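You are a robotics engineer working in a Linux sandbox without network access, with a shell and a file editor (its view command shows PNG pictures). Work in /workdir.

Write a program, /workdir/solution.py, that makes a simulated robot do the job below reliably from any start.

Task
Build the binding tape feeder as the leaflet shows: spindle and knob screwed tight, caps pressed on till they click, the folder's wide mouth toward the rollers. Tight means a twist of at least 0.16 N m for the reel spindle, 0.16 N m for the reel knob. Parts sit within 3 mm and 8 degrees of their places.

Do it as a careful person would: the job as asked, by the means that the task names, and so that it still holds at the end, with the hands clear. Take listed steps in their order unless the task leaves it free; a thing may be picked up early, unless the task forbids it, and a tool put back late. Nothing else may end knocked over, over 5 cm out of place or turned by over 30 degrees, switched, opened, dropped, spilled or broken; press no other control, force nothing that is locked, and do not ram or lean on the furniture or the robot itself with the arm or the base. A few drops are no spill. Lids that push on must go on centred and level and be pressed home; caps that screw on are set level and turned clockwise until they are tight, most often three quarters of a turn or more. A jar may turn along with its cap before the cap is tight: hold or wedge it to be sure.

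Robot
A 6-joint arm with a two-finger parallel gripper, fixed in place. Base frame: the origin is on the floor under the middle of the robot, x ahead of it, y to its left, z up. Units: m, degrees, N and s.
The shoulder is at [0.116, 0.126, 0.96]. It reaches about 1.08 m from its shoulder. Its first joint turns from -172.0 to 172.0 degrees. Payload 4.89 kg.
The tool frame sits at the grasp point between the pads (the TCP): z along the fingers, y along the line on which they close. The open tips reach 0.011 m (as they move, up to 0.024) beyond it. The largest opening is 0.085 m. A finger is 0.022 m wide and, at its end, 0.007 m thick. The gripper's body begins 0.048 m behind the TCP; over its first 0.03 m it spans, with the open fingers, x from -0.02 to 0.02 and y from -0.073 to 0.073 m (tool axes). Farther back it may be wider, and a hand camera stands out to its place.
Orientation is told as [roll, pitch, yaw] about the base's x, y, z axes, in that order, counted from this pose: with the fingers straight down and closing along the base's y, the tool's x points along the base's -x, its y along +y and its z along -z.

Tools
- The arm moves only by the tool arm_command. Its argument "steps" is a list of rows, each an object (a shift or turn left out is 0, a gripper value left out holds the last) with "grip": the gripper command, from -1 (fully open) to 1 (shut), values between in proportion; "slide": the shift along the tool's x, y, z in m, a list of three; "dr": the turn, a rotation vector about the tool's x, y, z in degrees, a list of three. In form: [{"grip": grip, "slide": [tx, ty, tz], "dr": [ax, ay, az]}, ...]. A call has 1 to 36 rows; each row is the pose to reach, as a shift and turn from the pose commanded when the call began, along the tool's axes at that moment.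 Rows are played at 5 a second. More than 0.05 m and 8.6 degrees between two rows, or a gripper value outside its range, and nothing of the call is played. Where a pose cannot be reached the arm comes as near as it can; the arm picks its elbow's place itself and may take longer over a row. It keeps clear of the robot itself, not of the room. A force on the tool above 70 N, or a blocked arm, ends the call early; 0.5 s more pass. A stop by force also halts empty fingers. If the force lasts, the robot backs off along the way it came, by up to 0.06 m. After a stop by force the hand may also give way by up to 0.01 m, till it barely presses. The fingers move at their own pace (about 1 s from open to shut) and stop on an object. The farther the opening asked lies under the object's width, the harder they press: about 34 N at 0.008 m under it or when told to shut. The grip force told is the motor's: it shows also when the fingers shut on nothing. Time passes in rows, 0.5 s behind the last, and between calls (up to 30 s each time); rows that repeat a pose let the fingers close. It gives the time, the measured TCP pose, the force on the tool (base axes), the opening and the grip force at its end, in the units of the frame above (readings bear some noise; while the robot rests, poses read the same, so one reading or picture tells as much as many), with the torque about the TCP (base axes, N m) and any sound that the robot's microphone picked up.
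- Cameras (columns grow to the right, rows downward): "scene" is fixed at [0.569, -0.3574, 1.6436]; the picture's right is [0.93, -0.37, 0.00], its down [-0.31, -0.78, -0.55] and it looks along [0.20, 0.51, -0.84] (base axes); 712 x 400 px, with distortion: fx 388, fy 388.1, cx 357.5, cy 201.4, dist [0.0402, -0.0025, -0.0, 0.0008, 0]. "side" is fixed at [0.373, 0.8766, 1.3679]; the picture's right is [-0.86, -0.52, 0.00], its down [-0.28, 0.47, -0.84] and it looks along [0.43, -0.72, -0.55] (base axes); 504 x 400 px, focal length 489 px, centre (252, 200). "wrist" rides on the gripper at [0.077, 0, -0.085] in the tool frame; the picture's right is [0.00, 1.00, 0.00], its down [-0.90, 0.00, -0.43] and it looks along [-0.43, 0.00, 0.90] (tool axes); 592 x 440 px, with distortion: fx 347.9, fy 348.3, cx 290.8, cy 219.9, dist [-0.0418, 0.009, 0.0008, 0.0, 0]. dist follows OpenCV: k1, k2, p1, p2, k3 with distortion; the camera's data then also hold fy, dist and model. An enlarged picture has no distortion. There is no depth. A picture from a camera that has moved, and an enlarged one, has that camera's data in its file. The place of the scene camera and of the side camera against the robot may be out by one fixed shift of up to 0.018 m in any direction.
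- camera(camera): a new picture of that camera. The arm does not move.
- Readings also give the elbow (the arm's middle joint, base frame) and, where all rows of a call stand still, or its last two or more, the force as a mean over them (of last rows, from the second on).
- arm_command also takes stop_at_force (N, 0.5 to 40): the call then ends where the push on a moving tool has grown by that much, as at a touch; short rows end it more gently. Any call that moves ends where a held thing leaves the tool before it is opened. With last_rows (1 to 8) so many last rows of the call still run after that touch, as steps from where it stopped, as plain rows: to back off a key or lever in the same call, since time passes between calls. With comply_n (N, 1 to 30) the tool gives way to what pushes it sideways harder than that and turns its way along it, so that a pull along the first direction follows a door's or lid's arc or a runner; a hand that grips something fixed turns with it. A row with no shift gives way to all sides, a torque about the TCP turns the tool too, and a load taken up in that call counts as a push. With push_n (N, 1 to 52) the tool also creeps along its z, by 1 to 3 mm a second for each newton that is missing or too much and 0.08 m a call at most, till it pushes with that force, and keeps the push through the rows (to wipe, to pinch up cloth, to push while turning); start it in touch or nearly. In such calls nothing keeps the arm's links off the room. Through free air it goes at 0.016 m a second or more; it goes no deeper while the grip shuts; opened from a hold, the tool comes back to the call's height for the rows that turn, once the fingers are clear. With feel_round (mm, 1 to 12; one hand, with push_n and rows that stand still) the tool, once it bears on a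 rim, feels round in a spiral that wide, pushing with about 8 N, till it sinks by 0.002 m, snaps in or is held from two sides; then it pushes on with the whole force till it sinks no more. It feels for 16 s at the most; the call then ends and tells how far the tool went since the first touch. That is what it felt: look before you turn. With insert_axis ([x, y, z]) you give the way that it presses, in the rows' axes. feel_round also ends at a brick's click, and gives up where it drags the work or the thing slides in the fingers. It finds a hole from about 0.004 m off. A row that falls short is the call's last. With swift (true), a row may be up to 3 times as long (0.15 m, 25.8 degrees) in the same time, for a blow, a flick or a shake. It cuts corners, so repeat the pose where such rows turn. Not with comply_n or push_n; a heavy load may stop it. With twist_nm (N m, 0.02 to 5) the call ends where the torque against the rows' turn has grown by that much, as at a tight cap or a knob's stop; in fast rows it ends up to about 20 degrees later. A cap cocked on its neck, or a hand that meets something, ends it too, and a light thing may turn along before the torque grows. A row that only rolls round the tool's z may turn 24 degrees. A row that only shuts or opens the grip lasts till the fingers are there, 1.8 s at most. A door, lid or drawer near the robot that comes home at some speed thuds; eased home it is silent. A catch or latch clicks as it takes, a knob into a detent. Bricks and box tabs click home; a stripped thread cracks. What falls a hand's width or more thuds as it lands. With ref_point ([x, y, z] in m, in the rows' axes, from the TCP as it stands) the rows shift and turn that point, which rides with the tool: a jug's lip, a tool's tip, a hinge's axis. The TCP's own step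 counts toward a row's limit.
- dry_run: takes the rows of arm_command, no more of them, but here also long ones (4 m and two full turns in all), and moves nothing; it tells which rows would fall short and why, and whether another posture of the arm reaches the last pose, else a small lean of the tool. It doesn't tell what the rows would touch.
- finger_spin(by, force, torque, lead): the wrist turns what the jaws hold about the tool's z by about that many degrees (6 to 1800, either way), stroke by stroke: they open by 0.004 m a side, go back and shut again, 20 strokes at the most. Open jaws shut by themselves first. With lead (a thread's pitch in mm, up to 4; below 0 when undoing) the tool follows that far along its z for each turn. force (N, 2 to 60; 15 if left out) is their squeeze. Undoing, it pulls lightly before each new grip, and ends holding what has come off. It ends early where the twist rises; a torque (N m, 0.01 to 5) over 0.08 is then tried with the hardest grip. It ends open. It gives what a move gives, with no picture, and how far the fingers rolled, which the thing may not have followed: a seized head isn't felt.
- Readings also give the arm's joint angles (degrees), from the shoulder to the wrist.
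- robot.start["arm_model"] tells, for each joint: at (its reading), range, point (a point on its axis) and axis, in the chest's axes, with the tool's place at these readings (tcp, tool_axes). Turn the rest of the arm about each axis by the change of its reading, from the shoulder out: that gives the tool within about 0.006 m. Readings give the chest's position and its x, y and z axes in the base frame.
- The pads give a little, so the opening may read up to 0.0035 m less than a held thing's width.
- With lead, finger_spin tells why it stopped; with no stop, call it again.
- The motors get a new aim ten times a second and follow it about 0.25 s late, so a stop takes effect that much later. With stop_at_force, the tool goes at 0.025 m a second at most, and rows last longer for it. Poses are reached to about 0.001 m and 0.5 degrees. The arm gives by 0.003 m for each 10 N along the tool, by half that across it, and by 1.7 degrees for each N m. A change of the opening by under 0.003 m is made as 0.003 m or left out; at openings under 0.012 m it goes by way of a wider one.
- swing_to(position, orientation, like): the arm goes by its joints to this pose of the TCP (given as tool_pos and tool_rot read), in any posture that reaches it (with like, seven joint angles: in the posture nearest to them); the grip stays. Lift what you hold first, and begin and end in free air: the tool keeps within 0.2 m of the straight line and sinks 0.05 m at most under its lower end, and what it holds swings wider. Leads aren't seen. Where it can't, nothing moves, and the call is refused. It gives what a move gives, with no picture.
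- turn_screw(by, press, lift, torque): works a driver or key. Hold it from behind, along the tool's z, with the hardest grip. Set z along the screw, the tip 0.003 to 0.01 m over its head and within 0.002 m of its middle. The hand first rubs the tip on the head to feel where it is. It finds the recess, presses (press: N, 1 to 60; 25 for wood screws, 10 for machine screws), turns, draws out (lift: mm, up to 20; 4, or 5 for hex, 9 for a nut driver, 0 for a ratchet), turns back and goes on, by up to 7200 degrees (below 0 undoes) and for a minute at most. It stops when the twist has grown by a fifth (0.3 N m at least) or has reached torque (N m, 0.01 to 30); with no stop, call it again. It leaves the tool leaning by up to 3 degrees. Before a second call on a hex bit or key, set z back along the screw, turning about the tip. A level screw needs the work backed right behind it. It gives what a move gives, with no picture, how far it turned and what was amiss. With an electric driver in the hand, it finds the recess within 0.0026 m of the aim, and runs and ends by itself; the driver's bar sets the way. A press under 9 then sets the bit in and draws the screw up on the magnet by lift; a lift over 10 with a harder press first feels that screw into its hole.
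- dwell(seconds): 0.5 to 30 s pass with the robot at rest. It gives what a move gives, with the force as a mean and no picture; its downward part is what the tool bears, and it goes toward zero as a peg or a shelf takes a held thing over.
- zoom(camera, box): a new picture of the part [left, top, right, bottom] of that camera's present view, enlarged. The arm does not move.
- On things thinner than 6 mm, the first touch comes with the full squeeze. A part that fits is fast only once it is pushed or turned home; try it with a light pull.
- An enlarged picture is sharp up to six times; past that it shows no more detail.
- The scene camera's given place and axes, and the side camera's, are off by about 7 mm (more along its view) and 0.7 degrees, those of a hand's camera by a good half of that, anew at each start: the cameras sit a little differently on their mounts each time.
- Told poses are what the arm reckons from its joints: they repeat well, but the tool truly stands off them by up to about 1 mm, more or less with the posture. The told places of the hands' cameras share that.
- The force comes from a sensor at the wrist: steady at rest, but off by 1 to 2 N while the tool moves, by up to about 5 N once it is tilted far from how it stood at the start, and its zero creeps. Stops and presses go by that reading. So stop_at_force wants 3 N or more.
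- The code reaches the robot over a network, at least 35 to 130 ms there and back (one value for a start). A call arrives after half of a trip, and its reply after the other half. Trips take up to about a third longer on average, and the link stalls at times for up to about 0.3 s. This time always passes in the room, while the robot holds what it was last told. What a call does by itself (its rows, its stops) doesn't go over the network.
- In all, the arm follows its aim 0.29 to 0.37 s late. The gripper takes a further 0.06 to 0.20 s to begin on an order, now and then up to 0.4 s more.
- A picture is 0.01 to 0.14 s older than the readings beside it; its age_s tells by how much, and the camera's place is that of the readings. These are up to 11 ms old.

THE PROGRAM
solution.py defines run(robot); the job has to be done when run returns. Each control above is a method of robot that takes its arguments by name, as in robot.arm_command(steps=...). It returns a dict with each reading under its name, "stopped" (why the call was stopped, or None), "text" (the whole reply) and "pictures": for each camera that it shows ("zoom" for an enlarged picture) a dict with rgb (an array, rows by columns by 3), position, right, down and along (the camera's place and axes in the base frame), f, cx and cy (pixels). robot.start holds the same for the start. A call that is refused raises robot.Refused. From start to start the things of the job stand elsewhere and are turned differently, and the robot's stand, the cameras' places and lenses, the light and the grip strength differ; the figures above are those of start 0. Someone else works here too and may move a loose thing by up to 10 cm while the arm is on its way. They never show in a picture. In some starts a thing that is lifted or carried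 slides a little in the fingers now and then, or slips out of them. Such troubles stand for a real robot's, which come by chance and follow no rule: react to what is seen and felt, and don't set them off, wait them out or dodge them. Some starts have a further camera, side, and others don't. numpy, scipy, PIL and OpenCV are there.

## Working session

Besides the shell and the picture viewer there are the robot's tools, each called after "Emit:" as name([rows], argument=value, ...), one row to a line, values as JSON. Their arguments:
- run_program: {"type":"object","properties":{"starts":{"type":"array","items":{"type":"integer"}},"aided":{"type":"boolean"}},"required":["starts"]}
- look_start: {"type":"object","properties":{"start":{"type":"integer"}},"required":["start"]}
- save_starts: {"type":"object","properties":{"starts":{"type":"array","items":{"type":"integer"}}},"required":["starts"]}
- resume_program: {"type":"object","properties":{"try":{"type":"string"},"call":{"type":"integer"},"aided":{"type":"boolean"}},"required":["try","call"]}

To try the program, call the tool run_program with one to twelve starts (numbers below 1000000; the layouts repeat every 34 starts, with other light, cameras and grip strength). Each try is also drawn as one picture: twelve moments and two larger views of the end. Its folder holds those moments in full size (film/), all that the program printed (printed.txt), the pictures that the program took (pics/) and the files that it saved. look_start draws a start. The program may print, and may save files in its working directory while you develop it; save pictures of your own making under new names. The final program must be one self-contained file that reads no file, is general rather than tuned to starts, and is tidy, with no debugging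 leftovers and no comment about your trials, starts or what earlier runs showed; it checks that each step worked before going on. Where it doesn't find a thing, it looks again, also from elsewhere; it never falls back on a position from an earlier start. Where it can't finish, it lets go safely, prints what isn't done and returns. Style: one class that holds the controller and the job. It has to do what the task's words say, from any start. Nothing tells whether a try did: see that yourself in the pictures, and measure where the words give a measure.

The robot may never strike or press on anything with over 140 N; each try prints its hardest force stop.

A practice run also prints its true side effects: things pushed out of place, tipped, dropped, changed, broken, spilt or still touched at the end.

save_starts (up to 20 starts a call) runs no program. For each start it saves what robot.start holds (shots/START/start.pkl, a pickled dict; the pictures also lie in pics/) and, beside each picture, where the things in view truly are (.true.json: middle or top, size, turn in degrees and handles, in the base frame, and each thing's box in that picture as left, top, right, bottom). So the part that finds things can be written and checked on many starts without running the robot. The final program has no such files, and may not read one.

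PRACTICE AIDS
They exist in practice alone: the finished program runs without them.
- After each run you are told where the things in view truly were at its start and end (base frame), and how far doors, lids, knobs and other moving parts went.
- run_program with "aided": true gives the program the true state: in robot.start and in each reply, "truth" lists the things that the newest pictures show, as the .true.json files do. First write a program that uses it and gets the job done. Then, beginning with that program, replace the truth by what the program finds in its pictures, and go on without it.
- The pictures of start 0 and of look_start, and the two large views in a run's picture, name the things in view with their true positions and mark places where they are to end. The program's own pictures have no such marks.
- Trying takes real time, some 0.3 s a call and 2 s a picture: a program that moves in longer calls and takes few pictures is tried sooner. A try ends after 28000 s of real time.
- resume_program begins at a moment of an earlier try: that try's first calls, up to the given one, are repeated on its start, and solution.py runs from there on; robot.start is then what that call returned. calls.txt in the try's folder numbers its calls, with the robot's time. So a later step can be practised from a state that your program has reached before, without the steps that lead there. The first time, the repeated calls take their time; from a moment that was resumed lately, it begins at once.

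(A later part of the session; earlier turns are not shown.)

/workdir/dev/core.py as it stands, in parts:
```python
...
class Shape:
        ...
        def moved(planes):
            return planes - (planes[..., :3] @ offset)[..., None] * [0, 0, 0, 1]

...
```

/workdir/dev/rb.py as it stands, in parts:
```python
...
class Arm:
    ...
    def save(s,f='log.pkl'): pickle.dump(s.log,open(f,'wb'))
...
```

View /workdir/runs/027_start32/film.png

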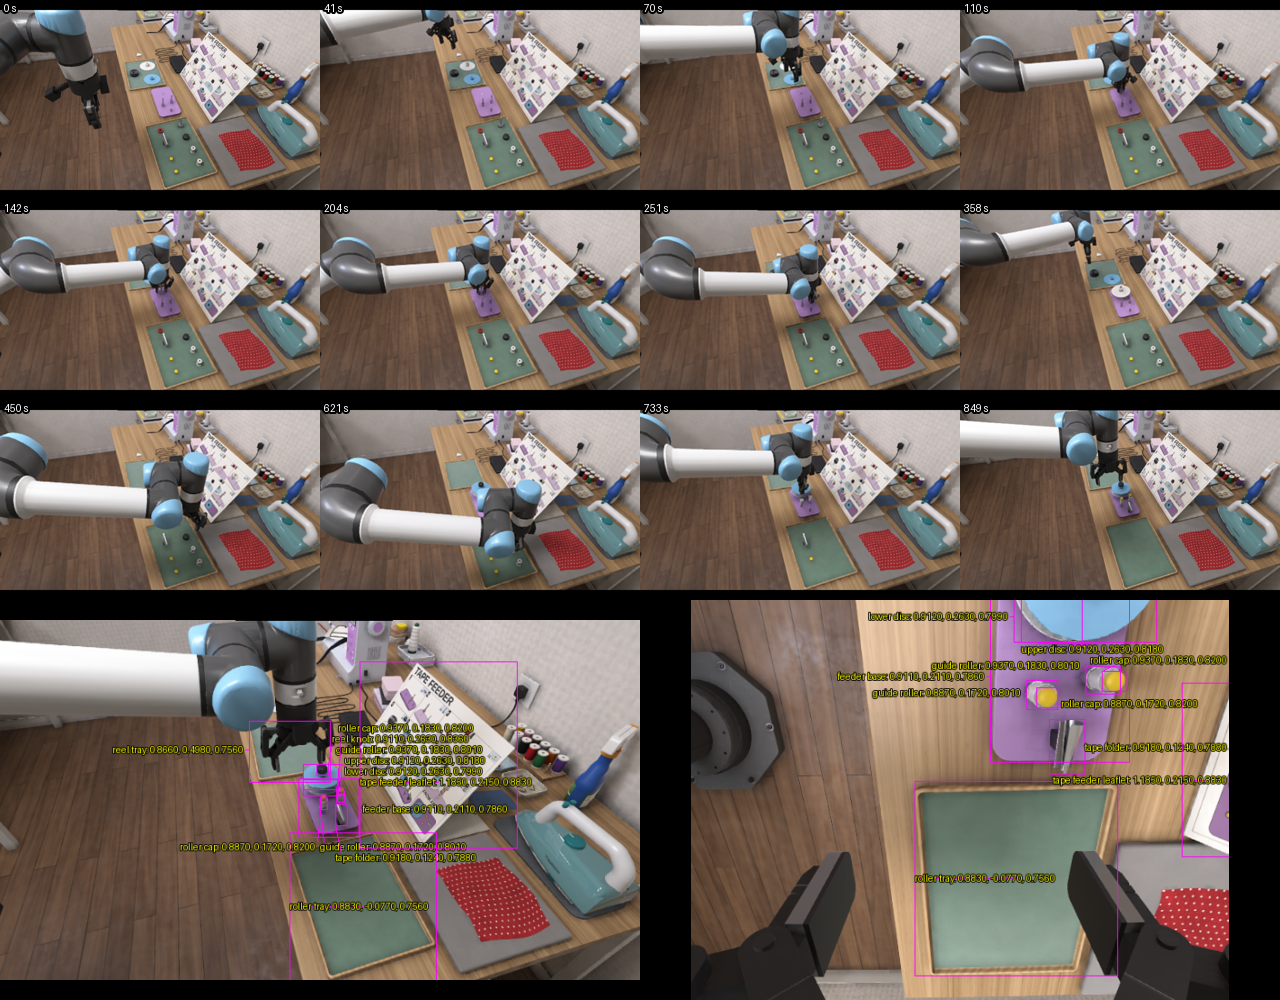

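```bash
cd /workdir/dev; cat > chk.py <<'E'
import numpy as np
# base x,y,yaw | bush lower roll upper spindle knob | rollers x2 | caps x2 | folder x,y,yaw   (mm, from the truth lines)
D={20:((816,72,-90),[(817,124),(816,124),(815,124),(816,124),(816,124),(816,124)],[(792,32),(842,44),(792,32),(842,44)],(824,-15,-90)),
21:((779,221,-91),[(780,274),(779,273),(780,273),(779,273),(779,273),(779,273)],[(755,182),(804,193),(805,193),(754,182)],(786,134,-90)),
22:((796,108,-90),[(796,161),(796,161),(795,160),(796,161),(796,160),(796,160)],[(822,80),(772,68),(772,68),(822,80)],(805,21,-89)),
23:((826,158,-94),[(830,210),(830,211),(830,210),(830,210),(830,210),(830,210)],[(799,121),(850,128),(850,128),(799,120)],(827,71,-95)),
24:((848,274,-89),[(847,326),(847,326),(846,326),(846,326),(847,326),(847,326)],[(825,234),(875,246),(874,247),(825,234)],(858,187,-88)),
25:((822,164,-104),[(835,215)]*3+[(834,215),(835,215),(835,215)],[(790,131),(841,131)]*2,(809,78,-104)),
26:((885,75,-90),[(884,127)]+[(885,127)]*5,[(862,35),(912,47),(861,35),(911,47)],(894,-12,-90)),
27:((767,120,-84),[(761,171),(761,171),(760,171)]+[(761,171)]*3,[(747,77),(796,95)]*2,(784,34,-84)),
28:((931,120,-98),[(938,172)]*4+[(939,172)]*2,[(901,84),(952,88),(902,84),(953,89)],(927,33,-98)),
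29:((858,209,-83),[(852,261),(852,260),(852,260)]+[(852,261)]*3,[(839,167),(888,184),(839,167),(887,184)],(876,124,-83)),
30:((883,213,-86),[(880,266)]+[(879,265)]*5,[(862,171),(911,187),(862,172),(911,187)],(898,127,-85)),
31:((839,271,-81),[(831,322)]*6,[(822,228),(870,248),(869,248),(822,228)],(861,187,-81)),
32:((911,211,-90),[(911,264),(912,263),(911,263),(912,263),(911,263),(911,263)],[(887,172),(937,183)]*2,(918,124,-91)),
33:((887,119,-86),[(883,171)]*6,[(866,77),(915,93),(915,93),(866,78)],(901,33,-86))}
for s,(b,st,pins,f) in D.items():
    a=np.radians(b[2]);R=np.array([[np.cos(a),-np.sin(a)],[np.sin(a),np.cos(a)]])
    L=lambda p:(np.array(p[:2])-b[:2])@R
    e1=max(np.linalg.norm(L(p)-(-52,0)) for p in st)
    e2=max(min(np.linalg.norm(L(p)-q) for q in((40,-24),(28,26))) for p in pins)
    print(s,'stack %.1f pins %.1f folder %.1f mm, %d deg'%(e1,e2,np.linalg.norm(L(f)-(87,8)),f[2]-b[2]))
E
python3 chk.py
cd /workdir; python3 - <<'E'
import glob,os
from PIL import Image,ImageDraw
ds=sorted(glob.glob('runs/026_start*')+glob.glob('runs/027_start*'))
W,H=320,238
M=Image.new('RGB',(W*5,H*3))
for i,d in enumerate(ds):
    p=sorted(glob.glob(d+'/pics/*.png'))
    im=Image.open(p[-2]).convert('RGB').resize((W,H)); ImageDraw.Draw(im).text((4,4),d[-7:],fill='yellow')
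    M.paste(im,(i%5*W,i//5*H))
print(p[-4:])
M.save('dev/ends.png')
E
```

```text
20 stack 1.0 pins 0.0 folder 0.0 mm, 0 deg
21 stack 1.0 pins 0.9 folder 0.5 mm, 1 deg
22 stack 1.0 pins 0.0 folder 1.0 mm, 1 deg
23 stack 1.2 pins 1.3 folder 1.0 mm, -1 deg
24 stack 1.1 pins 0.7 folder 0.5 mm, 1 deg
25 stack 0.8 pins 1.0 folder 0.5 mm, 0 deg
26 stack 1.0 pins 1.0 folder 1.0 mm, 0 deg
27 stack 1.7 pins 0.8 folder 0.3 mm, 0 deg
28 stack 0.9 pins 1.1 folder 0.3 mm, 0 deg
29 stack 0.7 pins 0.9 folder 0.7 mm, 0 deg
30 stack 1.3 pins 0.6 folder 1.0 mm, 1 deg
31 stack 0.4 pins 1.1 folder 0.8 mm, 0 deg
32 stack 1.0 pins 1.0 folder 1.0 mm, -1 deg
33 stack 0.4 pins 0.6 folder 0.2 mm, 0 deg
['runs/027_start33/pics/485_zoom.png', 'runs/027_start33/pics/486_zoom.png', 'runs/027_start33/pics/493_zoom.png', 'runs/027_start33/pics/494_zoom.png']
```

View /workdir/dev/ends.png

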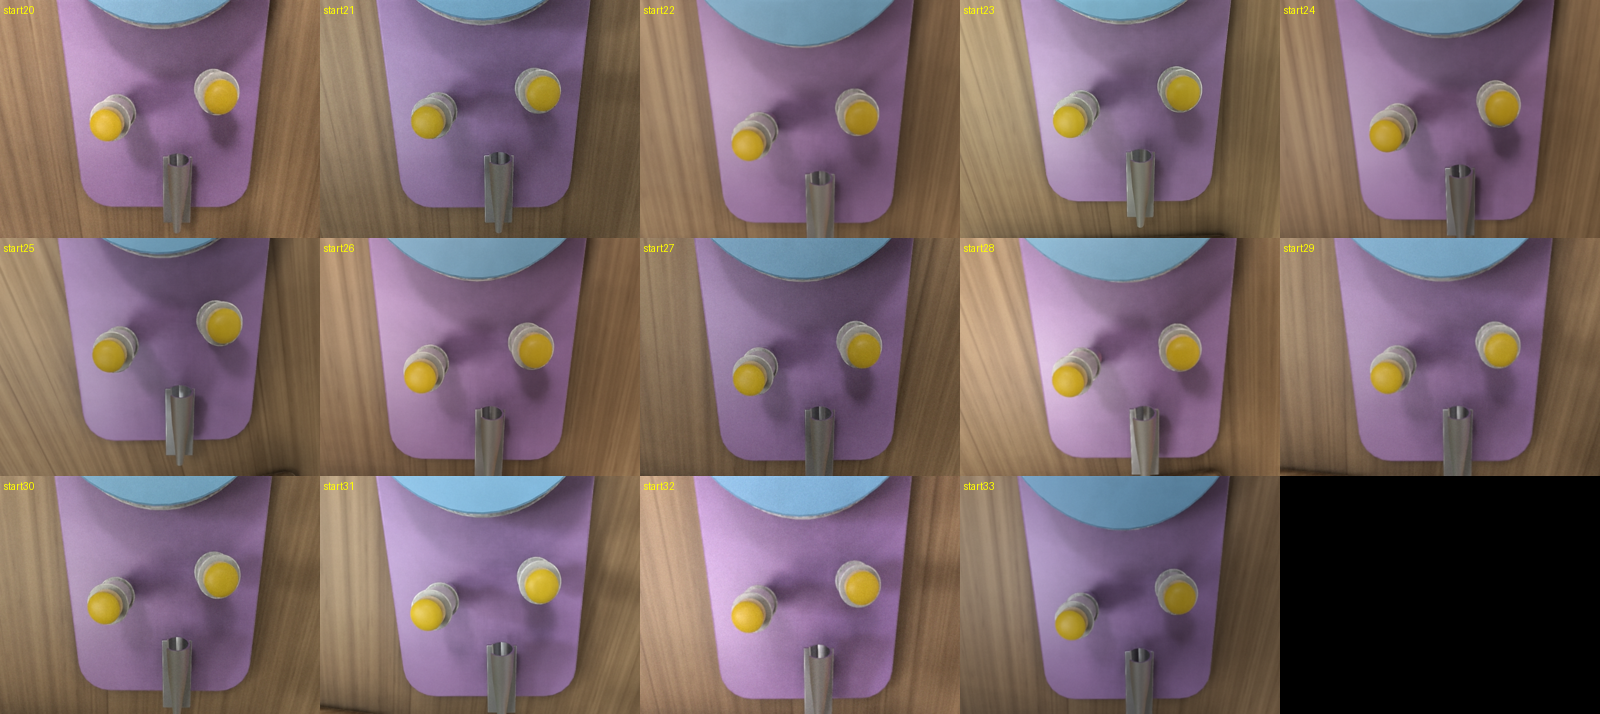

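```bash
cd /workdir; python3 - <<'E'
import glob
from PIL import Image,ImageDraw
jobs=[('026_start20',3),('026_start23',5),('026_start26',2),('027_start27',3),('027_start28',6),('027_start28',7),('027_start29',2),('027_start31',6),('027_start31',7),('027_start33',3)]
W,H=260,193
M=Image.new('RGB',(W*6,H*5))
for i,(d,k) in enumerate(jobs):
    calls=[l.split()[3] for l in open(f'runs/{d}/calls.txt') if len(l.split())>3 and l.split()[0].isdigit()]
    pics=sorted(p for p in glob.glob(f'runs/{d}/pics/*.png') if not p.split('/')[-1].startswith('000'))
    n=-1; after=[]
    for j,c in enumerate(calls):
        if c in('camera','zoom'):
            n+=1
            if calls[j-1]=='swing_to': after.append(n)
    assert n+1==len(pics),(d,n+1,len(pics))
    for c,idx in enumerate((after[k]-1,after[k],after[k+1])):
        im=Image.open(pics[idx]).convert('RGB').resize((W,H)); ImageDraw.Draw(im).text((4,4),f'{d[-7:]} pick{k} '+('found','hover','next hover')[c],fill='yellow')
        M.paste(im,((i%2*3+c)*W,i//2*H))
M.save('dev/moved.png')
E
```

```text
(no output)
```

View /workdir/dev/moved.png

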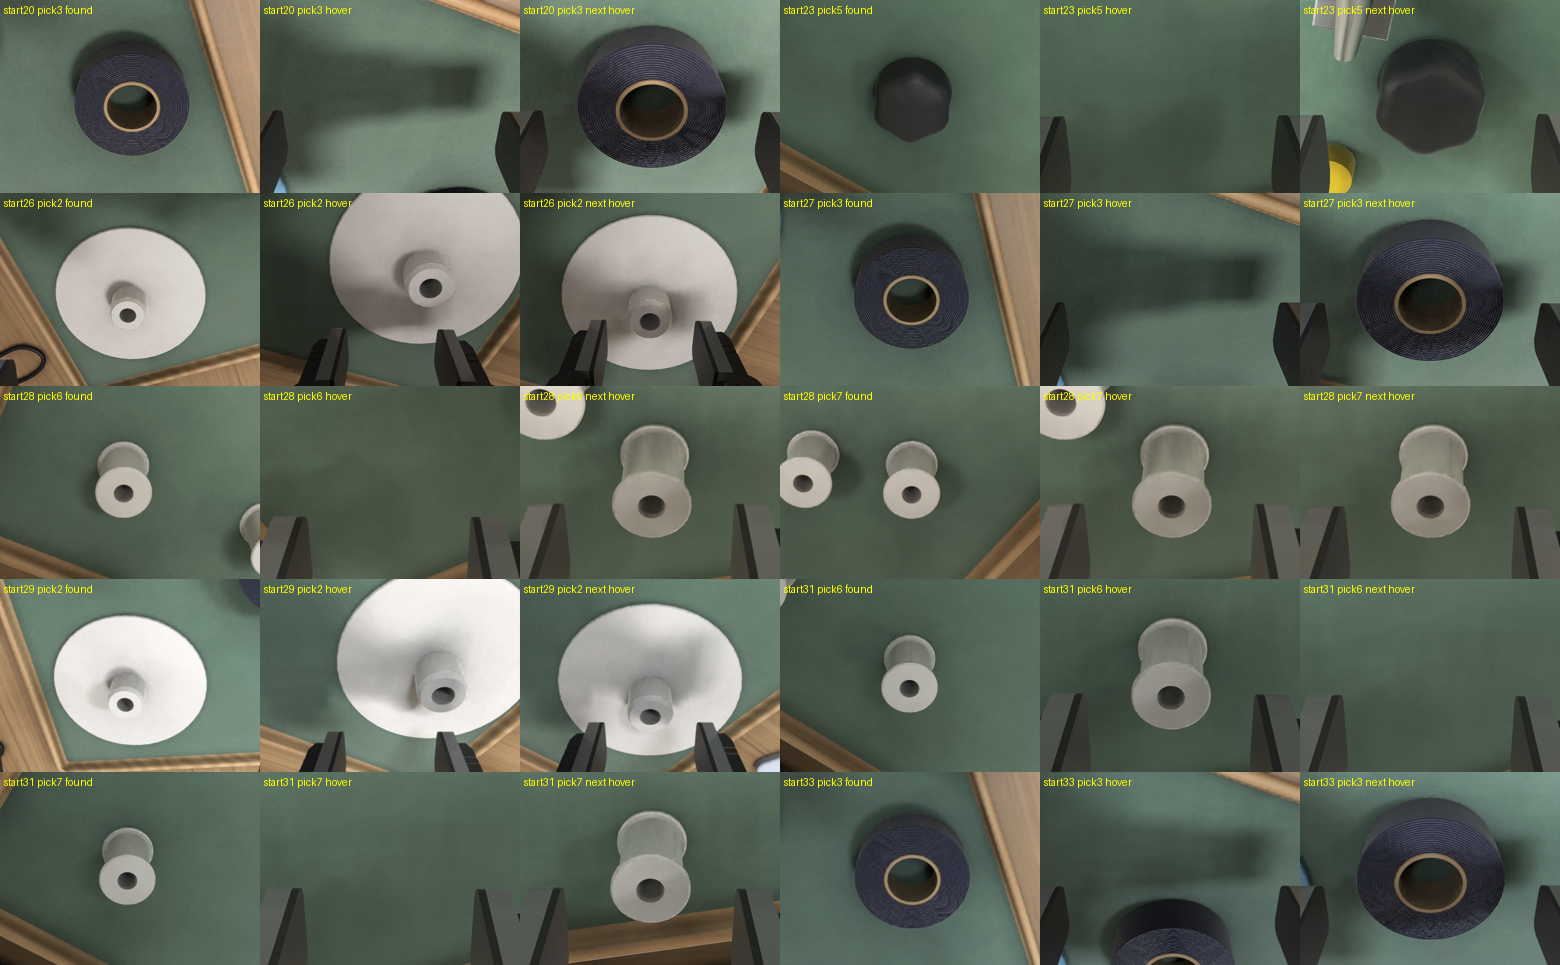

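Emit:
run_program(starts=[1001,2345,31337,77777,123456,250013,404040,555555,654321,777001,888888,999331])

```text
start 1001: the program ran to its end; ended at 1077 s after 528 calls; force stops 0; side effects: none; picture: runs/028_start1001/film.png
truly, at the start (base frame, m): feeder base middle [0.8, 0.115, 0.786], turned -85.0 degrees; nylon bush middle [0.683, -0.076, 0.759], turned -91.0 degrees; lower disc middle [0.77, 0.48, 0.767], turned -90.0 degrees; binding tape roll middle [0.67, 0.405, 0.765], turned -90.0 degrees; upper disc middle [0.77, 0.33, 0.762], turned -90.0 degrees; guide roller middle [0.781, -0.218, 0.768], turned -91.0 degrees; guide roller middle [0.78, -0.278, 0.768], turned -91.0 degrees; tape folder middle [0.682, -0.148, 0.779], turned -91.0 degrees; reel spindle middle [0.783, -0.078, 0.792], turned -91.0 degrees; reel knob middle [0.782, -0.148, 0.763], turned -91.0 degrees; roller cap middle [0.681, -0.226, 0.76], turned -91.0 degrees; roller cap middle [0.68, -0.281, 0.76], turned -91.0 degrees; reel tray middle [0.73, 0.405, 0.756], turned -90.0 degrees
truly, at the end (base frame, m): feeder base middle [0.8, 0.115, 0.786], turned -85.0 degrees; nylon bush middle [0.796, 0.167, 0.783], turned -46.0 degrees; lower disc middle [0.796, 0.167, 0.799], turned -116.0 degrees; binding tape roll middle [0.796, 0.167, 0.8], turned -104.0 degrees; upper disc middle [0.796, 0.167, 0.818], turned -103.0 degrees; guide roller middle [0.78, 0.073, 0.801], turned -69.0 degrees; guide roller middle [0.829, 0.089, 0.801], turned -97.0 degrees; tape folder middle [0.815, 0.029, 0.788], turned -86.0 degrees; reel spindle middle [0.796, 0.167, 0.801], turned 44.0 degrees; reel knob middle [0.796, 0.167, 0.836], turned 36.0 degrees; roller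 cap middle [0.829, 0.089, 0.82], turned -52.0 degrees; roller cap middle [0.78, 0.073, 0.82], turned -54.0 degrees; roller tray middle [0.726, -0.182, 0.756], turned -91.0 degrees; tape feeder leaflet middle [1.035, 0.115, 0.883], turned -90.0 degrees; reel tray middle [0.73, 0.405, 0.756], turned -90.0 degrees; pressing board middle [0.985, -0.245, 0.756], turned -90.0 degrees
truly, parts that move: sewing pedal turns from 0 (shut) to 11 (open) degrees: -0 at the start, -0 to -0 on the way, -0 at the end; iron heat dial turns from 0 (shut) to 270 (open) degrees: 0 at the start, 0 to 0 on the way, 0 at the end
The spindle is tight at 0.28 N m.
Setback: the knob has slid in the fingers.
Setback: the knob has slid in the fingers.
Setback: the knob has slid in the fingers.
The knob is tight at 0.27 N m.
The feeder is built.

start 2345: the program ran to its end; ended at 900 s after 455 calls; force stops 0; side effects: none; picture: runs/028_start2345/film.png
truly, at the start (base frame, m): feeder base middle [0.887, 0.119, 0.786], turned -86.0 degrees; nylon bush middle [0.786, -0.072, 0.759], turned -89.0 degrees; lower disc middle [0.87, 0.48, 0.767], turned -90.0 degrees; binding tape roll middle [0.77, 0.405, 0.765], turned -90.0 degrees; upper disc middle [0.87, 0.33, 0.762], turned -90.0 degrees; guide roller middle [0.888, -0.211, 0.768], turned -89.0 degrees; guide roller middle [0.888, -0.271, 0.768], turned -89.0 degrees; tape folder middle [0.787, -0.144, 0.779], turned -89.0 degrees; reel spindle middle [0.886, -0.071, 0.792], turned -89.0 degrees; reel knob middle [0.887, -0.141, 0.763], turned -89.0 degrees; roller cap middle [0.788, -0.222, 0.76], turned -89.0 degrees; roller cap middle [0.788, -0.277, 0.76], turned -89.0 degrees; roller tray middle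 [0.832, -0.177, 0.756], turned -89.0 degrees
truly, at the end (base frame, m): feeder base middle [0.887, 0.119, 0.786], turned -86.0 degrees; nylon bush middle [0.882, 0.171, 0.783], turned -45.0 degrees; lower disc middle [0.883, 0.171, 0.799], turned -106.0 degrees; binding tape roll middle [0.882, 0.171, 0.8], turned -104.0 degrees; upper disc middle [0.883, 0.171, 0.818], turned -97.0 degrees; guide roller middle [0.866, 0.078, 0.801], turned -79.0 degrees; guide roller middle [0.915, 0.093, 0.801], turned -94.0 degrees; tape folder middle [0.901, 0.033, 0.788], turned -86.0 degrees; reel spindle middle [0.883, 0.171, 0.801], turned 48.0 degrees; reel knob middle [0.883, 0.171, 0.836], turned 47.0 degrees; roller cap middle [0.915, 0.093, 0.82], turned -67.0 degrees; roller cap middle [0.866, 0.078, 0.82], turned -60.0 degrees; roller tray middle [0.832, -0.177, 0.756], turned -89.0 degrees; tape feeder leaflet middle [1.135, 0.115, 0.883], turned -90.0 degrees; reel tray middle [0.83, 0.405, 0.756], turned -90.0 degrees
truly, parts that move: sewing pedal turns from 0 (shut) to 11 (open) degrees: -0 at the start, -0 to -0 on the way, -0 at the end
Setback: the spindle has slid in the fingers.
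The spindle is tight at 0.28 N m.
The knob is tight at 0.28 N m.
The feeder is built.

start 31337: the program ran to its end; ended at 836 s after 432 calls; force stops 0; side effects: none; picture: runs/028_start31337/film.png
truly, at the start (base frame, m): feeder base middle [0.826, 0.158, 0.786], turned -94.0 degrees; nylon bush middle [0.738, -0.031, 0.759], turned -93.0 degrees; lower disc middle [0.807, 0.554, 0.767], turned -88.0 degrees; binding tape roll middle [0.71, 0.476, 0.765], turned -88.0 degrees; upper disc middle [0.812, 0.405, 0.762], turned -88.0 degrees; guide roller middle [0.831, -0.175, 0.768], turned -93.0 degrees; guide roller middle [0.829, -0.235, 0.768], turned -93.0 degrees; tape folder middle [0.735, -0.103, 0.779], turned -93.0 degrees; reel spindle middle [0.838, -0.036, 0.792], turned -93.0 degrees; reel knob middle [0.835, -0.105, 0.763], turned -93.0 degrees; roller cap middle [0.731, -0.181, 0.76], turned -93.0 degrees; roller cap middle [0.729, -0.236, 0.76], turned -93.0 degrees; reel tray middle [0.769, 0.478, 0.756], turned -88.0 degrees
truly, at the end (base frame, m): feeder base middle [0.797, 0.202, 0.786], turned -92.0 degrees; nylon bush middle [0.798, 0.255, 0.783], turned -44.0 degrees; lower disc middle [0.798, 0.254, 0.799], turned -111.0 degrees; binding tape roll middle [0.798, 0.255, 0.8], turned -100.0 degrees; upper disc middle [0.798, 0.255, 0.818], turned -101.0 degrees; guide roller middle [0.822, 0.174, 0.801], turned -113.0 degrees; guide roller middle [0.771, 0.164, 0.801], turned -65.0 degrees; tape folder middle [0.802, 0.116, 0.788], turned -92.0 degrees; reel spindle middle [0.798, 0.254, 0.801], turned 46.0 degrees; reel knob middle [0.798, 0.254, 0.836], turned 46.0 degrees; roller cap middle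 [0.822, 0.174, 0.82], turned -54.0 degrees; roller cap middle [0.771, 0.163, 0.82], turned -66.0 degrees; roller tray middle [0.778, -0.138, 0.756], turned -93.0 degrees; tape feeder leaflet middle [1.085, 0.165, 0.883], turned -90.0 degrees; reel tray middle [0.769, 0.478, 0.756], turned -88.0 degrees
truly, parts that move: sewing pedal turns from 0 (shut) to 11 (open) degrees: -0 at the start, -0 to -0 on the way, -0 at the end; iron heat dial turns from 0 (shut) to 270 (open) degrees: 0 at the start, 0 to 0 on the way, 0 at the end
Setback: the views of the base don't agree.
The spindle is tight at 0.27 N m.
The knob is tight at 0.28 N m.
The feeder is built.

start 77777: the program ran to its end; ended at 858 s after 433 calls; force stops 0; side effects: none; picture: runs/028_start77777/film.png
truly, at the start (base frame, m): feeder base middle [0.909, 0.109, 0.786], turned -96.0 degrees; nylon bush middle [0.785, -0.07, 0.759], turned -90.0 degrees; lower disc middle [0.86, 0.472, 0.767], turned -87.0 degrees; binding tape roll middle [0.765, 0.392, 0.765], turned -87.0 degrees; upper disc middle [0.868, 0.323, 0.762], turned -87.0 degrees; guide roller middle [0.885, -0.21, 0.768], turned -90.0 degrees; guide roller middle [0.885, -0.27, 0.768], turned -90.0 degrees; tape folder middle [0.785, -0.142, 0.779], turned -90.0 degrees; reel spindle middle [0.885, -0.07, 0.792], turned -90.0 degrees; reel knob middle [0.885, -0.14, 0.763], turned -90.0 degrees; roller cap middle [0.785, -0.22, 0.76], turned -90.0 degrees; roller cap middle [0.785, -0.275, 0.76], turned -90.0 degrees
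truly, at the end (base frame, m): feeder base middle [0.909, 0.109, 0.786], turned -96.0 degrees; nylon bush middle [0.915, 0.161, 0.783], turned -47.0 degrees; lower disc middle [0.915, 0.161, 0.799], turned -104.0 degrees; binding tape roll middle [0.914, 0.161, 0.8], turned -104.0 degrees; upper disc middle [0.915, 0.161, 0.818], turned -94.0 degrees; guide roller middle [0.932, 0.078, 0.801], turned -115.0 degrees; guide roller middle [0.881, 0.072, 0.801], turned -64.0 degrees; tape folder middle [0.908, 0.022, 0.788], turned -97.0 degrees; reel spindle middle [0.915, 0.161, 0.801], turned 31.0 degrees; reel knob middle [0.915, 0.161, 0.836], turned 46.0 degrees; roller cap middle [0.932, 0.078, 0.82], turned -66.0 degrees; roller cap middle [0.881, 0.072, 0.82], turned -60.0 degrees; roller tray middle [0.83, -0.175, 0.756], turned -90.0 degrees; tape feeder leaflet middle [1.135, 0.115, 0.883], turned -90.0 degrees; reel tray middle [0.824, 0.395, 0.756], turned -87.0 degrees; pressing board middle [1.085, -0.245, 0.756], turned -90.0 degrees
truly, parts that move: sewing pedal turns from 0 (shut) to 11 (open) degrees: -0 at the start, -0 to -0 on the way, -0 at the end
The spindle is tight at 0.28 N m.
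Setback: the lower disc is no longer where it was.
The knob is tight at 0.29 N m.
The feeder is built.

start 123456: the program ran to its end; ended at 1052 s after 513 calls; force stops 0; side effects: none; picture: runs/028_start123456/film.png
truly, at the start (base frame, m): feeder base middle [0.869, 0.168, 0.786], turned -100.0 degrees; nylon bush middle [0.781, -0.022, 0.759], turned -90.0 degrees; lower disc middle [0.859, 0.54, 0.767], turned -91.0 degrees; binding tape roll middle [0.757, 0.467, 0.765], turned -91.0 degrees; upper disc middle [0.856, 0.39, 0.762], turned -91.0 degrees; guide roller middle [0.88, -0.163, 0.768], turned -90.0 degrees; guide roller middle [0.88, -0.223, 0.768], turned -90.0 degrees; tape folder middle [0.781, -0.094, 0.779], turned -90.0 degrees; reel spindle middle [0.881, -0.023, 0.792], turned -90.0 degrees; reel knob middle [0.881, -0.093, 0.763], turned -90.0 degrees; roller cap middle [0.78, -0.172, 0.76], turned -90.0 degrees; roller cap middle [0.78, -0.227, 0.76], turned -90.0 degrees
truly, at the end (base frame, m): feeder base middle [0.869, 0.168, 0.786], turned -100.0 degrees; nylon bush middle [0.878, 0.219, 0.783], turned -41.0 degrees; lower disc middle [0.878, 0.22, 0.799], turned -109.0 degrees; binding tape roll middle [0.878, 0.219, 0.8], turned -102.0 degrees; upper disc middle [0.877, 0.22, 0.818], turned -101.0 degrees; guide roller middle [0.838, 0.133, 0.801], turned -67.0 degrees; guide roller middle [0.889, 0.136, 0.801], turned -118.0 degrees; tape folder middle [0.861, 0.082, 0.788], turned -100.0 degrees; reel spindle middle [0.878, 0.22, 0.801], turned 37.0 degrees; reel knob middle [0.878, 0.22, 0.836], turned 45.0 degrees; roller cap middle [0.838, 0.133, 0.82], turned -86.0 degrees; roller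 cap middle [0.89, 0.136, 0.82], turned -64.0 degrees; roller tray middle [0.826, -0.127, 0.756], turned -90.0 degrees; tape feeder leaflet middle [1.135, 0.165, 0.883], turned -90.0 degrees
truly, parts that move: sewing pedal turns from 0 (shut) to 11 (open) degrees: -0 at the start, -0 to -0 on the way, -0 at the end; iron heat dial turns from 0 (shut) to 270 (open) degrees: 0 at the start, 0 to 0 on the way, 0 at the end
Setback: the spindle slipped out of the fingers.
The spindle is tight at 0.28 N m.
Setback: the knob has slid in the fingers.
The knob is tight at 0.27 N m.
Setback: the folder doesn't go down on its post.
The feeder is built.

start 250013: the program ran to its end; ended at 884 s after 455 calls; force stops 0; side effects: none; picture: runs/028_start250013/film.png
truly, at the start (base frame, m): feeder base middle [0.943, 0.115, 0.786], turned -97.0 degrees; nylon bush middle [0.829, -0.072, 0.759], turned -89.0 degrees; lower disc middle [0.922, 0.49, 0.767], turned -90.0 degrees; binding tape roll middle [0.823, 0.414, 0.765], turned -90.0 degrees; upper disc middle [0.923, 0.34, 0.762], turned -90.0 degrees; guide roller middle [0.931, -0.211, 0.768], turned -89.0 degrees; guide roller middle [0.932, -0.271, 0.768], turned -89.0 degrees; tape folder middle [0.83, -0.144, 0.779], turned -89.0 degrees; reel spindle middle [0.929, -0.071, 0.792], turned -89.0 degrees; reel knob middle [0.93, -0.141, 0.763], turned -89.0 degrees; roller cap middle [0.831, -0.222, 0.76], turned -89.0 degrees; roller cap middle [0.832, -0.277, 0.76], turned -89.0 degrees
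truly, at the end (base frame, m): feeder base middle [0.925, 0.115, 0.786], turned -100.0 degrees; nylon bush middle [0.934, 0.166, 0.783], turned -50.0 degrees; lower disc middle [0.934, 0.166, 0.799], turned -110.0 degrees; binding tape roll middle [0.934, 0.165, 0.8], turned -112.0 degrees; upper disc middle [0.933, 0.165, 0.818], turned -110.0 degrees; guide roller middle [0.945, 0.082, 0.801], turned -118.0 degrees; guide roller middle [0.894, 0.079, 0.801], turned -67.0 degrees; tape folder middle [0.918, 0.028, 0.788], turned -100.0 degrees; reel spindle middle [0.933, 0.166, 0.801], turned 38.0 degrees; reel knob middle [0.933, 0.166, 0.836], turned 41.0 degrees; roller cap middle [0.894, 0.079, 0.82], turned -68.0 degrees; roller cap middle [0.946, 0.083, 0.82], turned -59.0 degrees; roller tray middle [0.876, -0.177, 0.756], turned -89.0 degrees; tape feeder leaflet middle [1.185, 0.115, 0.883], turned -90.0 degrees
truly, parts that move: sewing pedal turns from 0 (shut) to 11 (open) degrees: -0 at the start, -0 to -0 on the way, -0 at the end; iron heat dial turns from 0 (shut) to 270 (open) degrees: 0 at the start, 0 to 0 on the way, 0 at the end
The spindle is tight at 0.28 N m.
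Setback: the upper disc is no longer where it was.
The knob is tight at 0.29 N m.
The feeder is built.

start 404040: the program ran to its end; ended at 1348 s after 624 calls; force stops 0; side effects: none; picture: runs/028_start404040/film.png
truly, at the start (base frame, m): feeder base middle [0.9, 0.171, 0.786], turned -86.0 degrees; nylon bush middle [0.789, -0.033, 0.759], turned -92.0 degrees; lower disc middle [0.853, 0.539, 0.767], turned -88.0 degrees; binding tape roll middle [0.756, 0.459, 0.765], turned -88.0 degrees; upper disc middle [0.859, 0.389, 0.762], turned -88.0 degrees; guide roller middle [0.884, -0.176, 0.768], turned -92.0 degrees; guide roller middle [0.883, -0.236, 0.768], turned -92.0 degrees; tape folder middle [0.787, -0.105, 0.779], turned -92.0 degrees; reel spindle middle [0.889, -0.036, 0.792], turned -92.0 degrees; reel knob middle [0.887, -0.106, 0.763], turned -92.0 degrees; roller cap middle [0.784, -0.183, 0.76], turned -92.0 degrees; roller cap middle [0.783, -0.238, 0.76], turned -92.0 degrees; roller tray middle [0.831, -0.14, 0.756], turned -92.0 degrees
truly, at the end (base frame, m): feeder base middle [0.9, 0.171, 0.786], turned -86.0 degrees; nylon bush middle [0.896, 0.223, 0.783], turned -46.0 degrees; lower disc middle [0.896, 0.223, 0.799], turned -113.0 degrees; binding tape roll middle [0.895, 0.223, 0.8], turned -100.0 degrees; upper disc middle [0.896, 0.223, 0.818], turned -109.0 degrees; guide roller middle [0.879, 0.129, 0.801], turned -176.0 degrees; guide roller middle [0.928, 0.145, 0.801], turned -95.0 degrees; tape folder middle [0.915, 0.085, 0.788], turned -86.0 degrees; reel spindle middle [0.896, 0.223, 0.801], turned 36.0 degrees; reel knob middle [0.896, 0.223, 0.836], turned 44.0 degrees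; roller cap middle [0.928, 0.145, 0.82], turned -64.0 degrees; roller cap middle [0.879, 0.129, 0.82], turned -70.0 degrees; roller tray middle [0.831, -0.14, 0.756], turned -92.0 degrees; tape feeder leaflet middle [1.135, 0.165, 0.883], turned -90.0 degrees; reel tray middle [0.816, 0.462, 0.756], turned -88.0 degrees
truly, parts that move: sewing pedal turns from 0 (shut) to 11 (open) degrees: -0 at the start, -0 to -0 on the way, -0 at the end; iron heat dial turns from 0 (shut) to 270 (open) degrees: 0 at the start, 0 to 0 on the way, 0 at the end
Setback: the spindle has slid in the fingers.
The spindle is tight at 0.26 N m.
Setback: the tape roll is no longer where it was.
Setback: the upper disc has slid in the fingers.
The knob is tight at 0.28 N m.
Setback: the roller has slid in the fingers.
Setback: the roller has slid in the fingers.
Setback: the folder doesn't go down on its post.
The feeder is built.

start 555555: the program ran to its end; ended at 856 s after 438 calls; force stops 0; side effects: none; picture: runs/028_start555555/film.png
truly, at the start (base frame, m): feeder base middle [0.858, 0.209, 0.786], turned -83.0 degrees; nylon bush middle [0.735, 0.03, 0.759], turned -90.0 degrees; lower disc middle [0.801, 0.609, 0.767], turned -91.0 degrees; binding tape roll middle [0.7, 0.535, 0.765], turned -91.0 degrees; upper disc middle [0.799, 0.459, 0.762], turned -91.0 degrees; guide roller middle [0.835, -0.11, 0.768], turned -90.0 degrees; guide roller middle [0.835, -0.17, 0.768], turned -90.0 degrees; tape folder middle [0.735, -0.042, 0.779], turned -90.0 degrees; reel spindle middle [0.835, 0.03, 0.792], turned -90.0 degrees; reel knob middle [0.835, -0.04, 0.763], turned -90.0 degrees; roller cap middle [0.735, -0.12, 0.76], turned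 -90.0 degrees; roller cap middle [0.735, -0.175, 0.76], turned -90.0 degrees
truly, at the end (base frame, m): feeder base middle [0.858, 0.209, 0.786], turned -83.0 degrees; nylon bush middle [0.852, 0.261, 0.783], turned -45.0 degrees; lower disc middle [0.852, 0.261, 0.799], turned -113.0 degrees; binding tape roll middle [0.852, 0.261, 0.8], turned -116.0 degrees; upper disc middle [0.852, 0.26, 0.818], turned -105.0 degrees; guide roller middle [0.839, 0.166, 0.801], turned -65.0 degrees; guide roller middle [0.887, 0.184, 0.801], turned -103.0 degrees; tape folder middle [0.876, 0.124, 0.788], turned -83.0 degrees; reel spindle middle [0.852, 0.261, 0.801], turned 42.0 degrees; reel knob middle [0.852, 0.261, 0.836], turned 43.0 degrees; roller cap middle [0.887, 0.184, 0.82], turned -56.0 degrees; roller cap middle [0.839, 0.167, 0.82], turned -57.0 degrees; roller tray middle [0.78, -0.075, 0.756], turned -90.0 degrees; tape feeder leaflet middle [1.085, 0.215, 0.883], turned -90.0 degrees; pressing board middle [1.035, -0.145, 0.756], turned -90.0 degrees
truly, parts that move: sewing pedal turns from 0 (shut) to 11 (open) degrees: -0 at the start, -0 to -0 on the way, -0 at the end; iron heat dial turns from 0 (shut) to 270 (open) degrees: 0 at the start, 0 to 0 on the way, 0 at the end
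The spindle is tight at 0.29 N m.
Setback: the lower disc is no longer where it was.
The knob is tight at 0.27 N m.
The feeder is built.

start 654321: the program ran to its end; ended at 918 s after 495 calls; force stops 0; side effects: none; picture: runs/028_start654321/film.png
truly, at the start (base frame, m): feeder base middle [0.822, 0.164, 0.786], turned -104.0 degrees; nylon bush middle [0.729, -0.038, 0.759], turned -91.0 degrees; lower disc middle [0.805, 0.546, 0.767], turned -90.0 degrees; binding tape roll middle [0.704, 0.471, 0.765], turned -90.0 degrees; upper disc middle [0.804, 0.396, 0.762], turned -90.0 degrees; guide roller middle [0.826, -0.18, 0.768], turned -91.0 degrees; guide roller middle [0.824, -0.24, 0.768], turned -91.0 degrees; tape folder middle [0.727, -0.11, 0.779], turned -91.0 degrees; reel spindle middle [0.829, -0.04, 0.792], turned -91.0 degrees; reel knob middle [0.827, -0.11, 0.763], turned -91.0 degrees; roller cap middle [0.725, -0.188, 0.76], turned -91.0 degrees; roller cap middle [0.724, -0.243, 0.76], turned -91.0 degrees
truly, at the end (base frame, m): feeder base middle [0.822, 0.165, 0.786], turned -104.0 degrees; nylon bush middle [0.834, 0.215, 0.783], turned -76.0 degrees; lower disc middle [0.835, 0.215, 0.799], turned -112.0 degrees; binding tape roll middle [0.835, 0.215, 0.8], turned -112.0 degrees; upper disc middle [0.835, 0.216, 0.818], turned -103.0 degrees; guide roller middle [0.841, 0.131, 0.801], turned -124.0 degrees; guide roller middle [0.79, 0.131, 0.801], turned -62.0 degrees; tape folder middle [0.809, 0.078, 0.788], turned -104.0 degrees; reel spindle middle [0.835, 0.215, 0.801], turned 38.0 degrees; reel knob middle [0.835, 0.215, 0.836], turned 49.0 degrees; roller cap middle [0.841, 0.131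, 0.82], turned -62.0 degrees; roller cap middle [0.789, 0.131, 0.82], turned -89.0 degrees; roller tray middle [0.771, -0.144, 0.756], turned -91.0 degrees; tape feeder leaflet middle [1.085, 0.165, 0.883], turned -90.0 degrees
truly, parts that move: sewing pedal turns from 0 (shut) to 11 (open) degrees: -0 at the start, -0 to -0 on the way, -0 at the end; iron heat dial turns from 0 (shut) to 270 (open) degrees: 0 at the start, 0 to 0 on the way, 0 at the end
Setback: the spindle has slid in the fingers.
The spindle is tight at 0.27 N m.
Setback: the bush is no longer where it was.
The knob is tight at 0.28 N m.
The feeder is built.

start 777001: the program ran to its end; ended at 782 s after 432 calls; force stops 0; side effects: none; picture: runs/028_start777001/film.png
truly, at the start (base frame, m): feeder base middle [0.887, 0.119, 0.786], turned -86.0 degrees; nylon bush middle [0.786, -0.072, 0.759], turned -89.0 degrees; lower disc middle [0.87, 0.48, 0.767], turned -90.0 degrees; binding tape roll middle [0.77, 0.405, 0.765], turned -90.0 degrees; upper disc middle [0.87, 0.33, 0.762], turned -90.0 degrees; guide roller middle [0.887, -0.211, 0.768], turned -89.0 degrees; guide roller middle [0.888, -0.271, 0.768], turned -89.0 degrees; tape folder middle [0.787, -0.144, 0.779], turned -89.0 degrees; reel spindle middle [0.886, -0.071, 0.792], turned -89.0 degrees; reel knob middle [0.887, -0.141, 0.763], turned -89.0 degrees; roller cap middle [0.788, -0.222, 0.76], turned -89.0 degrees; roller cap middle [0.788, -0.277, 0.76], turned -89.0 degrees; reel tray middle [0.83, 0.405, 0.756], turned -90.0 degrees
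truly, at the end (base frame, m): feeder base middle [0.887, 0.119, 0.786], turned -86.0 degrees; nylon bush middle [0.882, 0.171, 0.783], turned -45.0 degrees; lower disc middle [0.882, 0.171, 0.799], turned -106.0 degrees; binding tape roll middle [0.882, 0.171, 0.8], turned -104.0 degrees; upper disc middle [0.882, 0.171, 0.818], turned -97.0 degrees; guide roller middle [0.865, 0.077, 0.801], turned -74.0 degrees; guide roller middle [0.914, 0.093, 0.801], turned -89.0 degrees; tape folder middle [0.901, 0.033, 0.788], turned -86.0 degrees; reel spindle middle [0.883, 0.171, 0.801], turned 43.0 degrees; reel knob middle [0.883, 0.171, 0.836], turned 46.0 degrees; roller cap middle [0.866, 0.077, 0.82], turned -74.0 degrees; roller cap middle [0.915, 0.093, 0.82], turned -91.0 degrees; roller tray middle [0.832, -0.177, 0.756], turned -89.0 degrees; tape feeder leaflet middle [1.135, 0.115, 0.883], turned -90.0 degrees; reel tray middle [0.83, 0.405, 0.756], turned -90.0 degrees
truly, parts that move: sewing pedal turns from 0 (shut) to 11 (open) degrees: -0 at the start, -0 to -0 on the way, -0 at the end; iron heat dial turns from 0 (shut) to 270 (open) degrees: 0 at the start, 0 to 0 on the way, 0 at the end
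The spindle is tight at 0.27 N m.
The knob is tight at 0.26 N m.
The feeder is built.

start 888888: the program ran to its end; ended at 818 s after 434 calls; force stops 0; side effects: none; picture: runs/028_start888888/film.png
truly, at the start (base frame, m): feeder base middle [0.885, 0.075, 0.786], turned -90.0 degrees; nylon bush middle [0.789, -0.106, 0.759], turned -90.0 degrees; lower disc middle [0.87, 0.43, 0.767], turned -90.0 degrees; binding tape roll middle [0.77, 0.355, 0.765], turned -90.0 degrees; upper disc middle [0.87, 0.28, 0.762], turned -90.0 degrees; guide roller middle [0.888, -0.247, 0.768], turned -90.0 degrees; guide roller middle [0.887, -0.307, 0.768], turned -90.0 degrees; tape folder middle [0.788, -0.178, 0.779], turned -90.0 degrees; reel spindle middle [0.889, -0.107, 0.792], turned -90.0 degrees; reel knob middle [0.888, -0.177, 0.763], turned -90.0 degrees; roller cap middle [0.788, -0.256, 0.76], turned -90.0 degrees; roller cap middle [0.787, -0.311, 0.76], turned -90.0 degrees
truly, at the end (base frame, m): feeder base middle [0.885, 0.075, 0.786], turned -90.0 degrees; nylon bush middle [0.885, 0.127, 0.783], turned -52.0 degrees; lower disc middle [0.885, 0.127, 0.799], turned -110.0 degrees; binding tape roll middle [0.884, 0.127, 0.8], turned -109.0 degrees; upper disc middle [0.885, 0.127, 0.818], turned -101.0 degrees; guide roller middle [0.862, 0.035, 0.801], turned -70.0 degrees; guide roller middle [0.911, 0.047, 0.801], turned -91.0 degrees; tape folder middle [0.894, -0.012, 0.788], turned -90.0 degrees; reel spindle middle [0.885, 0.127, 0.801], turned 44.0 degrees; reel knob middle [0.885, 0.127, 0.836], turned 40.0 degrees; roller cap middle [0.911, 0.047, 0.82], turned -74.0 degrees; roller cap middle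 [0.861, 0.035, 0.82], turned -75.0 degrees; roller tray middle [0.833, -0.212, 0.756], turned -90.0 degrees; tape feeder leaflet middle [1.135, 0.065, 0.883], turned -90.0 degrees; reel tray middle [0.83, 0.355, 0.756], turned -90.0 degrees
truly, parts that move: sewing pedal turns from 0 (shut) to 11 (open) degrees: -0 at the start, -0 to -0 on the way, -0 at the end; iron heat dial turns from 0 (shut) to 270 (open) degrees: 0 at the start, 0 to 0 on the way, 0 at the end
The spindle is tight at 0.27 N m.
The knob is tight at 0.26 N m.
The feeder is built.

start 999331: the program ran to its end; ended at 821 s after 442 calls; force stops 0; side effects: none; picture: runs/028_start999331/film.png
truly, at the start (base frame, m): feeder base middle [0.955, 0.067, 0.786], turned -84.0 degrees; nylon bush middle [0.818, -0.131, 0.759], turned -90.0 degrees; lower disc middle [0.901, 0.461, 0.767], turned -89.0 degrees; binding tape roll middle [0.803, 0.383, 0.765], turned -89.0 degrees; upper disc middle [0.905, 0.311, 0.762], turned -89.0 degrees; guide roller middle [0.917, -0.272, 0.768], turned -90.0 degrees; guide roller middle [0.917, -0.332, 0.768], turned -90.0 degrees; tape folder middle [0.817, -0.203, 0.779], turned -90.0 degrees; reel spindle middle [0.918, -0.132, 0.792], turned -90.0 degrees; reel knob middle [0.917, -0.202, 0.763], turned -90.0 degrees; roller cap middle [0.817, -0.281, 0.76], turned -90.0 degrees; roller cap middle [0.817, -0.336, 0.76], turned -90.0 degrees
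truly, at the end (base frame, m): feeder base middle [0.928, 0.07, 0.786], turned -92.0 degrees; nylon bush middle [0.93, 0.121, 0.783], turned -53.0 degrees; lower disc middle [0.929, 0.121, 0.799], turned -111.0 degrees; binding tape roll middle [0.929, 0.122, 0.8], turned -112.0 degrees; upper disc middle [0.93, 0.121, 0.818], turned -102.0 degrees; guide roller middle [0.903, 0.031, 0.801], turned -68.0 degrees; guide roller middle [0.954, 0.041, 0.801], turned -102.0 degrees; tape folder middle [0.934, -0.018, 0.788], turned -91.0 degrees; reel spindle middle [0.93, 0.122, 0.801], turned 44.0 degrees; reel knob middle [0.93, 0.122, 0.836], turned 43.0 degrees; roller cap middle [0.954, 0.041, 0.82], turned -63.0 degrees; roller cap middle [0.903, 0.03, 0.82], turned -64.0 degrees; roller tray middle [0.862, -0.237, 0.756], turned -90.0 degrees; tape feeder leaflet middle [1.185, 0.065, 0.883], turned -90.0 degrees
truly, parts that move: sewing pedal turns from 0 (shut) to 11 (open) degrees: -0 at the start, -0 to -0 on the way, -0 at the end
The spindle is tight at 0.28 N m.
The knob is tight at 0.27 N m.
The feeder is built.
```

```bash
cd /workdir; python3 - <<'E'
import glob
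from PIL import Image,ImageDraw
W,H=200,149
rows=[]
for d,sl in (('028_start123456',slice(14,38)),('028_start123456',slice(-32,None)),('028_start404040',slice(-32,None))):
    pics=sorted(p for p in glob.glob(f'runs/{d}/pics/*.png') if not p.split('/')[-1].startswith('000'))
    rows+= [(d,p) for p in pics[sl]]
M=Image.new('RGB',(W*8,H*((len(rows)+7)//8)))
for i,(d,p) in enumerate(rows):
    im=Image.open(p).convert('RGB').resize((W,H)); ImageDraw.Draw(im).text((4,4),d[-6:]+' '+p.split('/')[-1][:3],fill='yellow')
    M.paste(im,(i%8*W,i//8*H))
M.save('dev/trouble.png')
E
```

```text
(no output)
```

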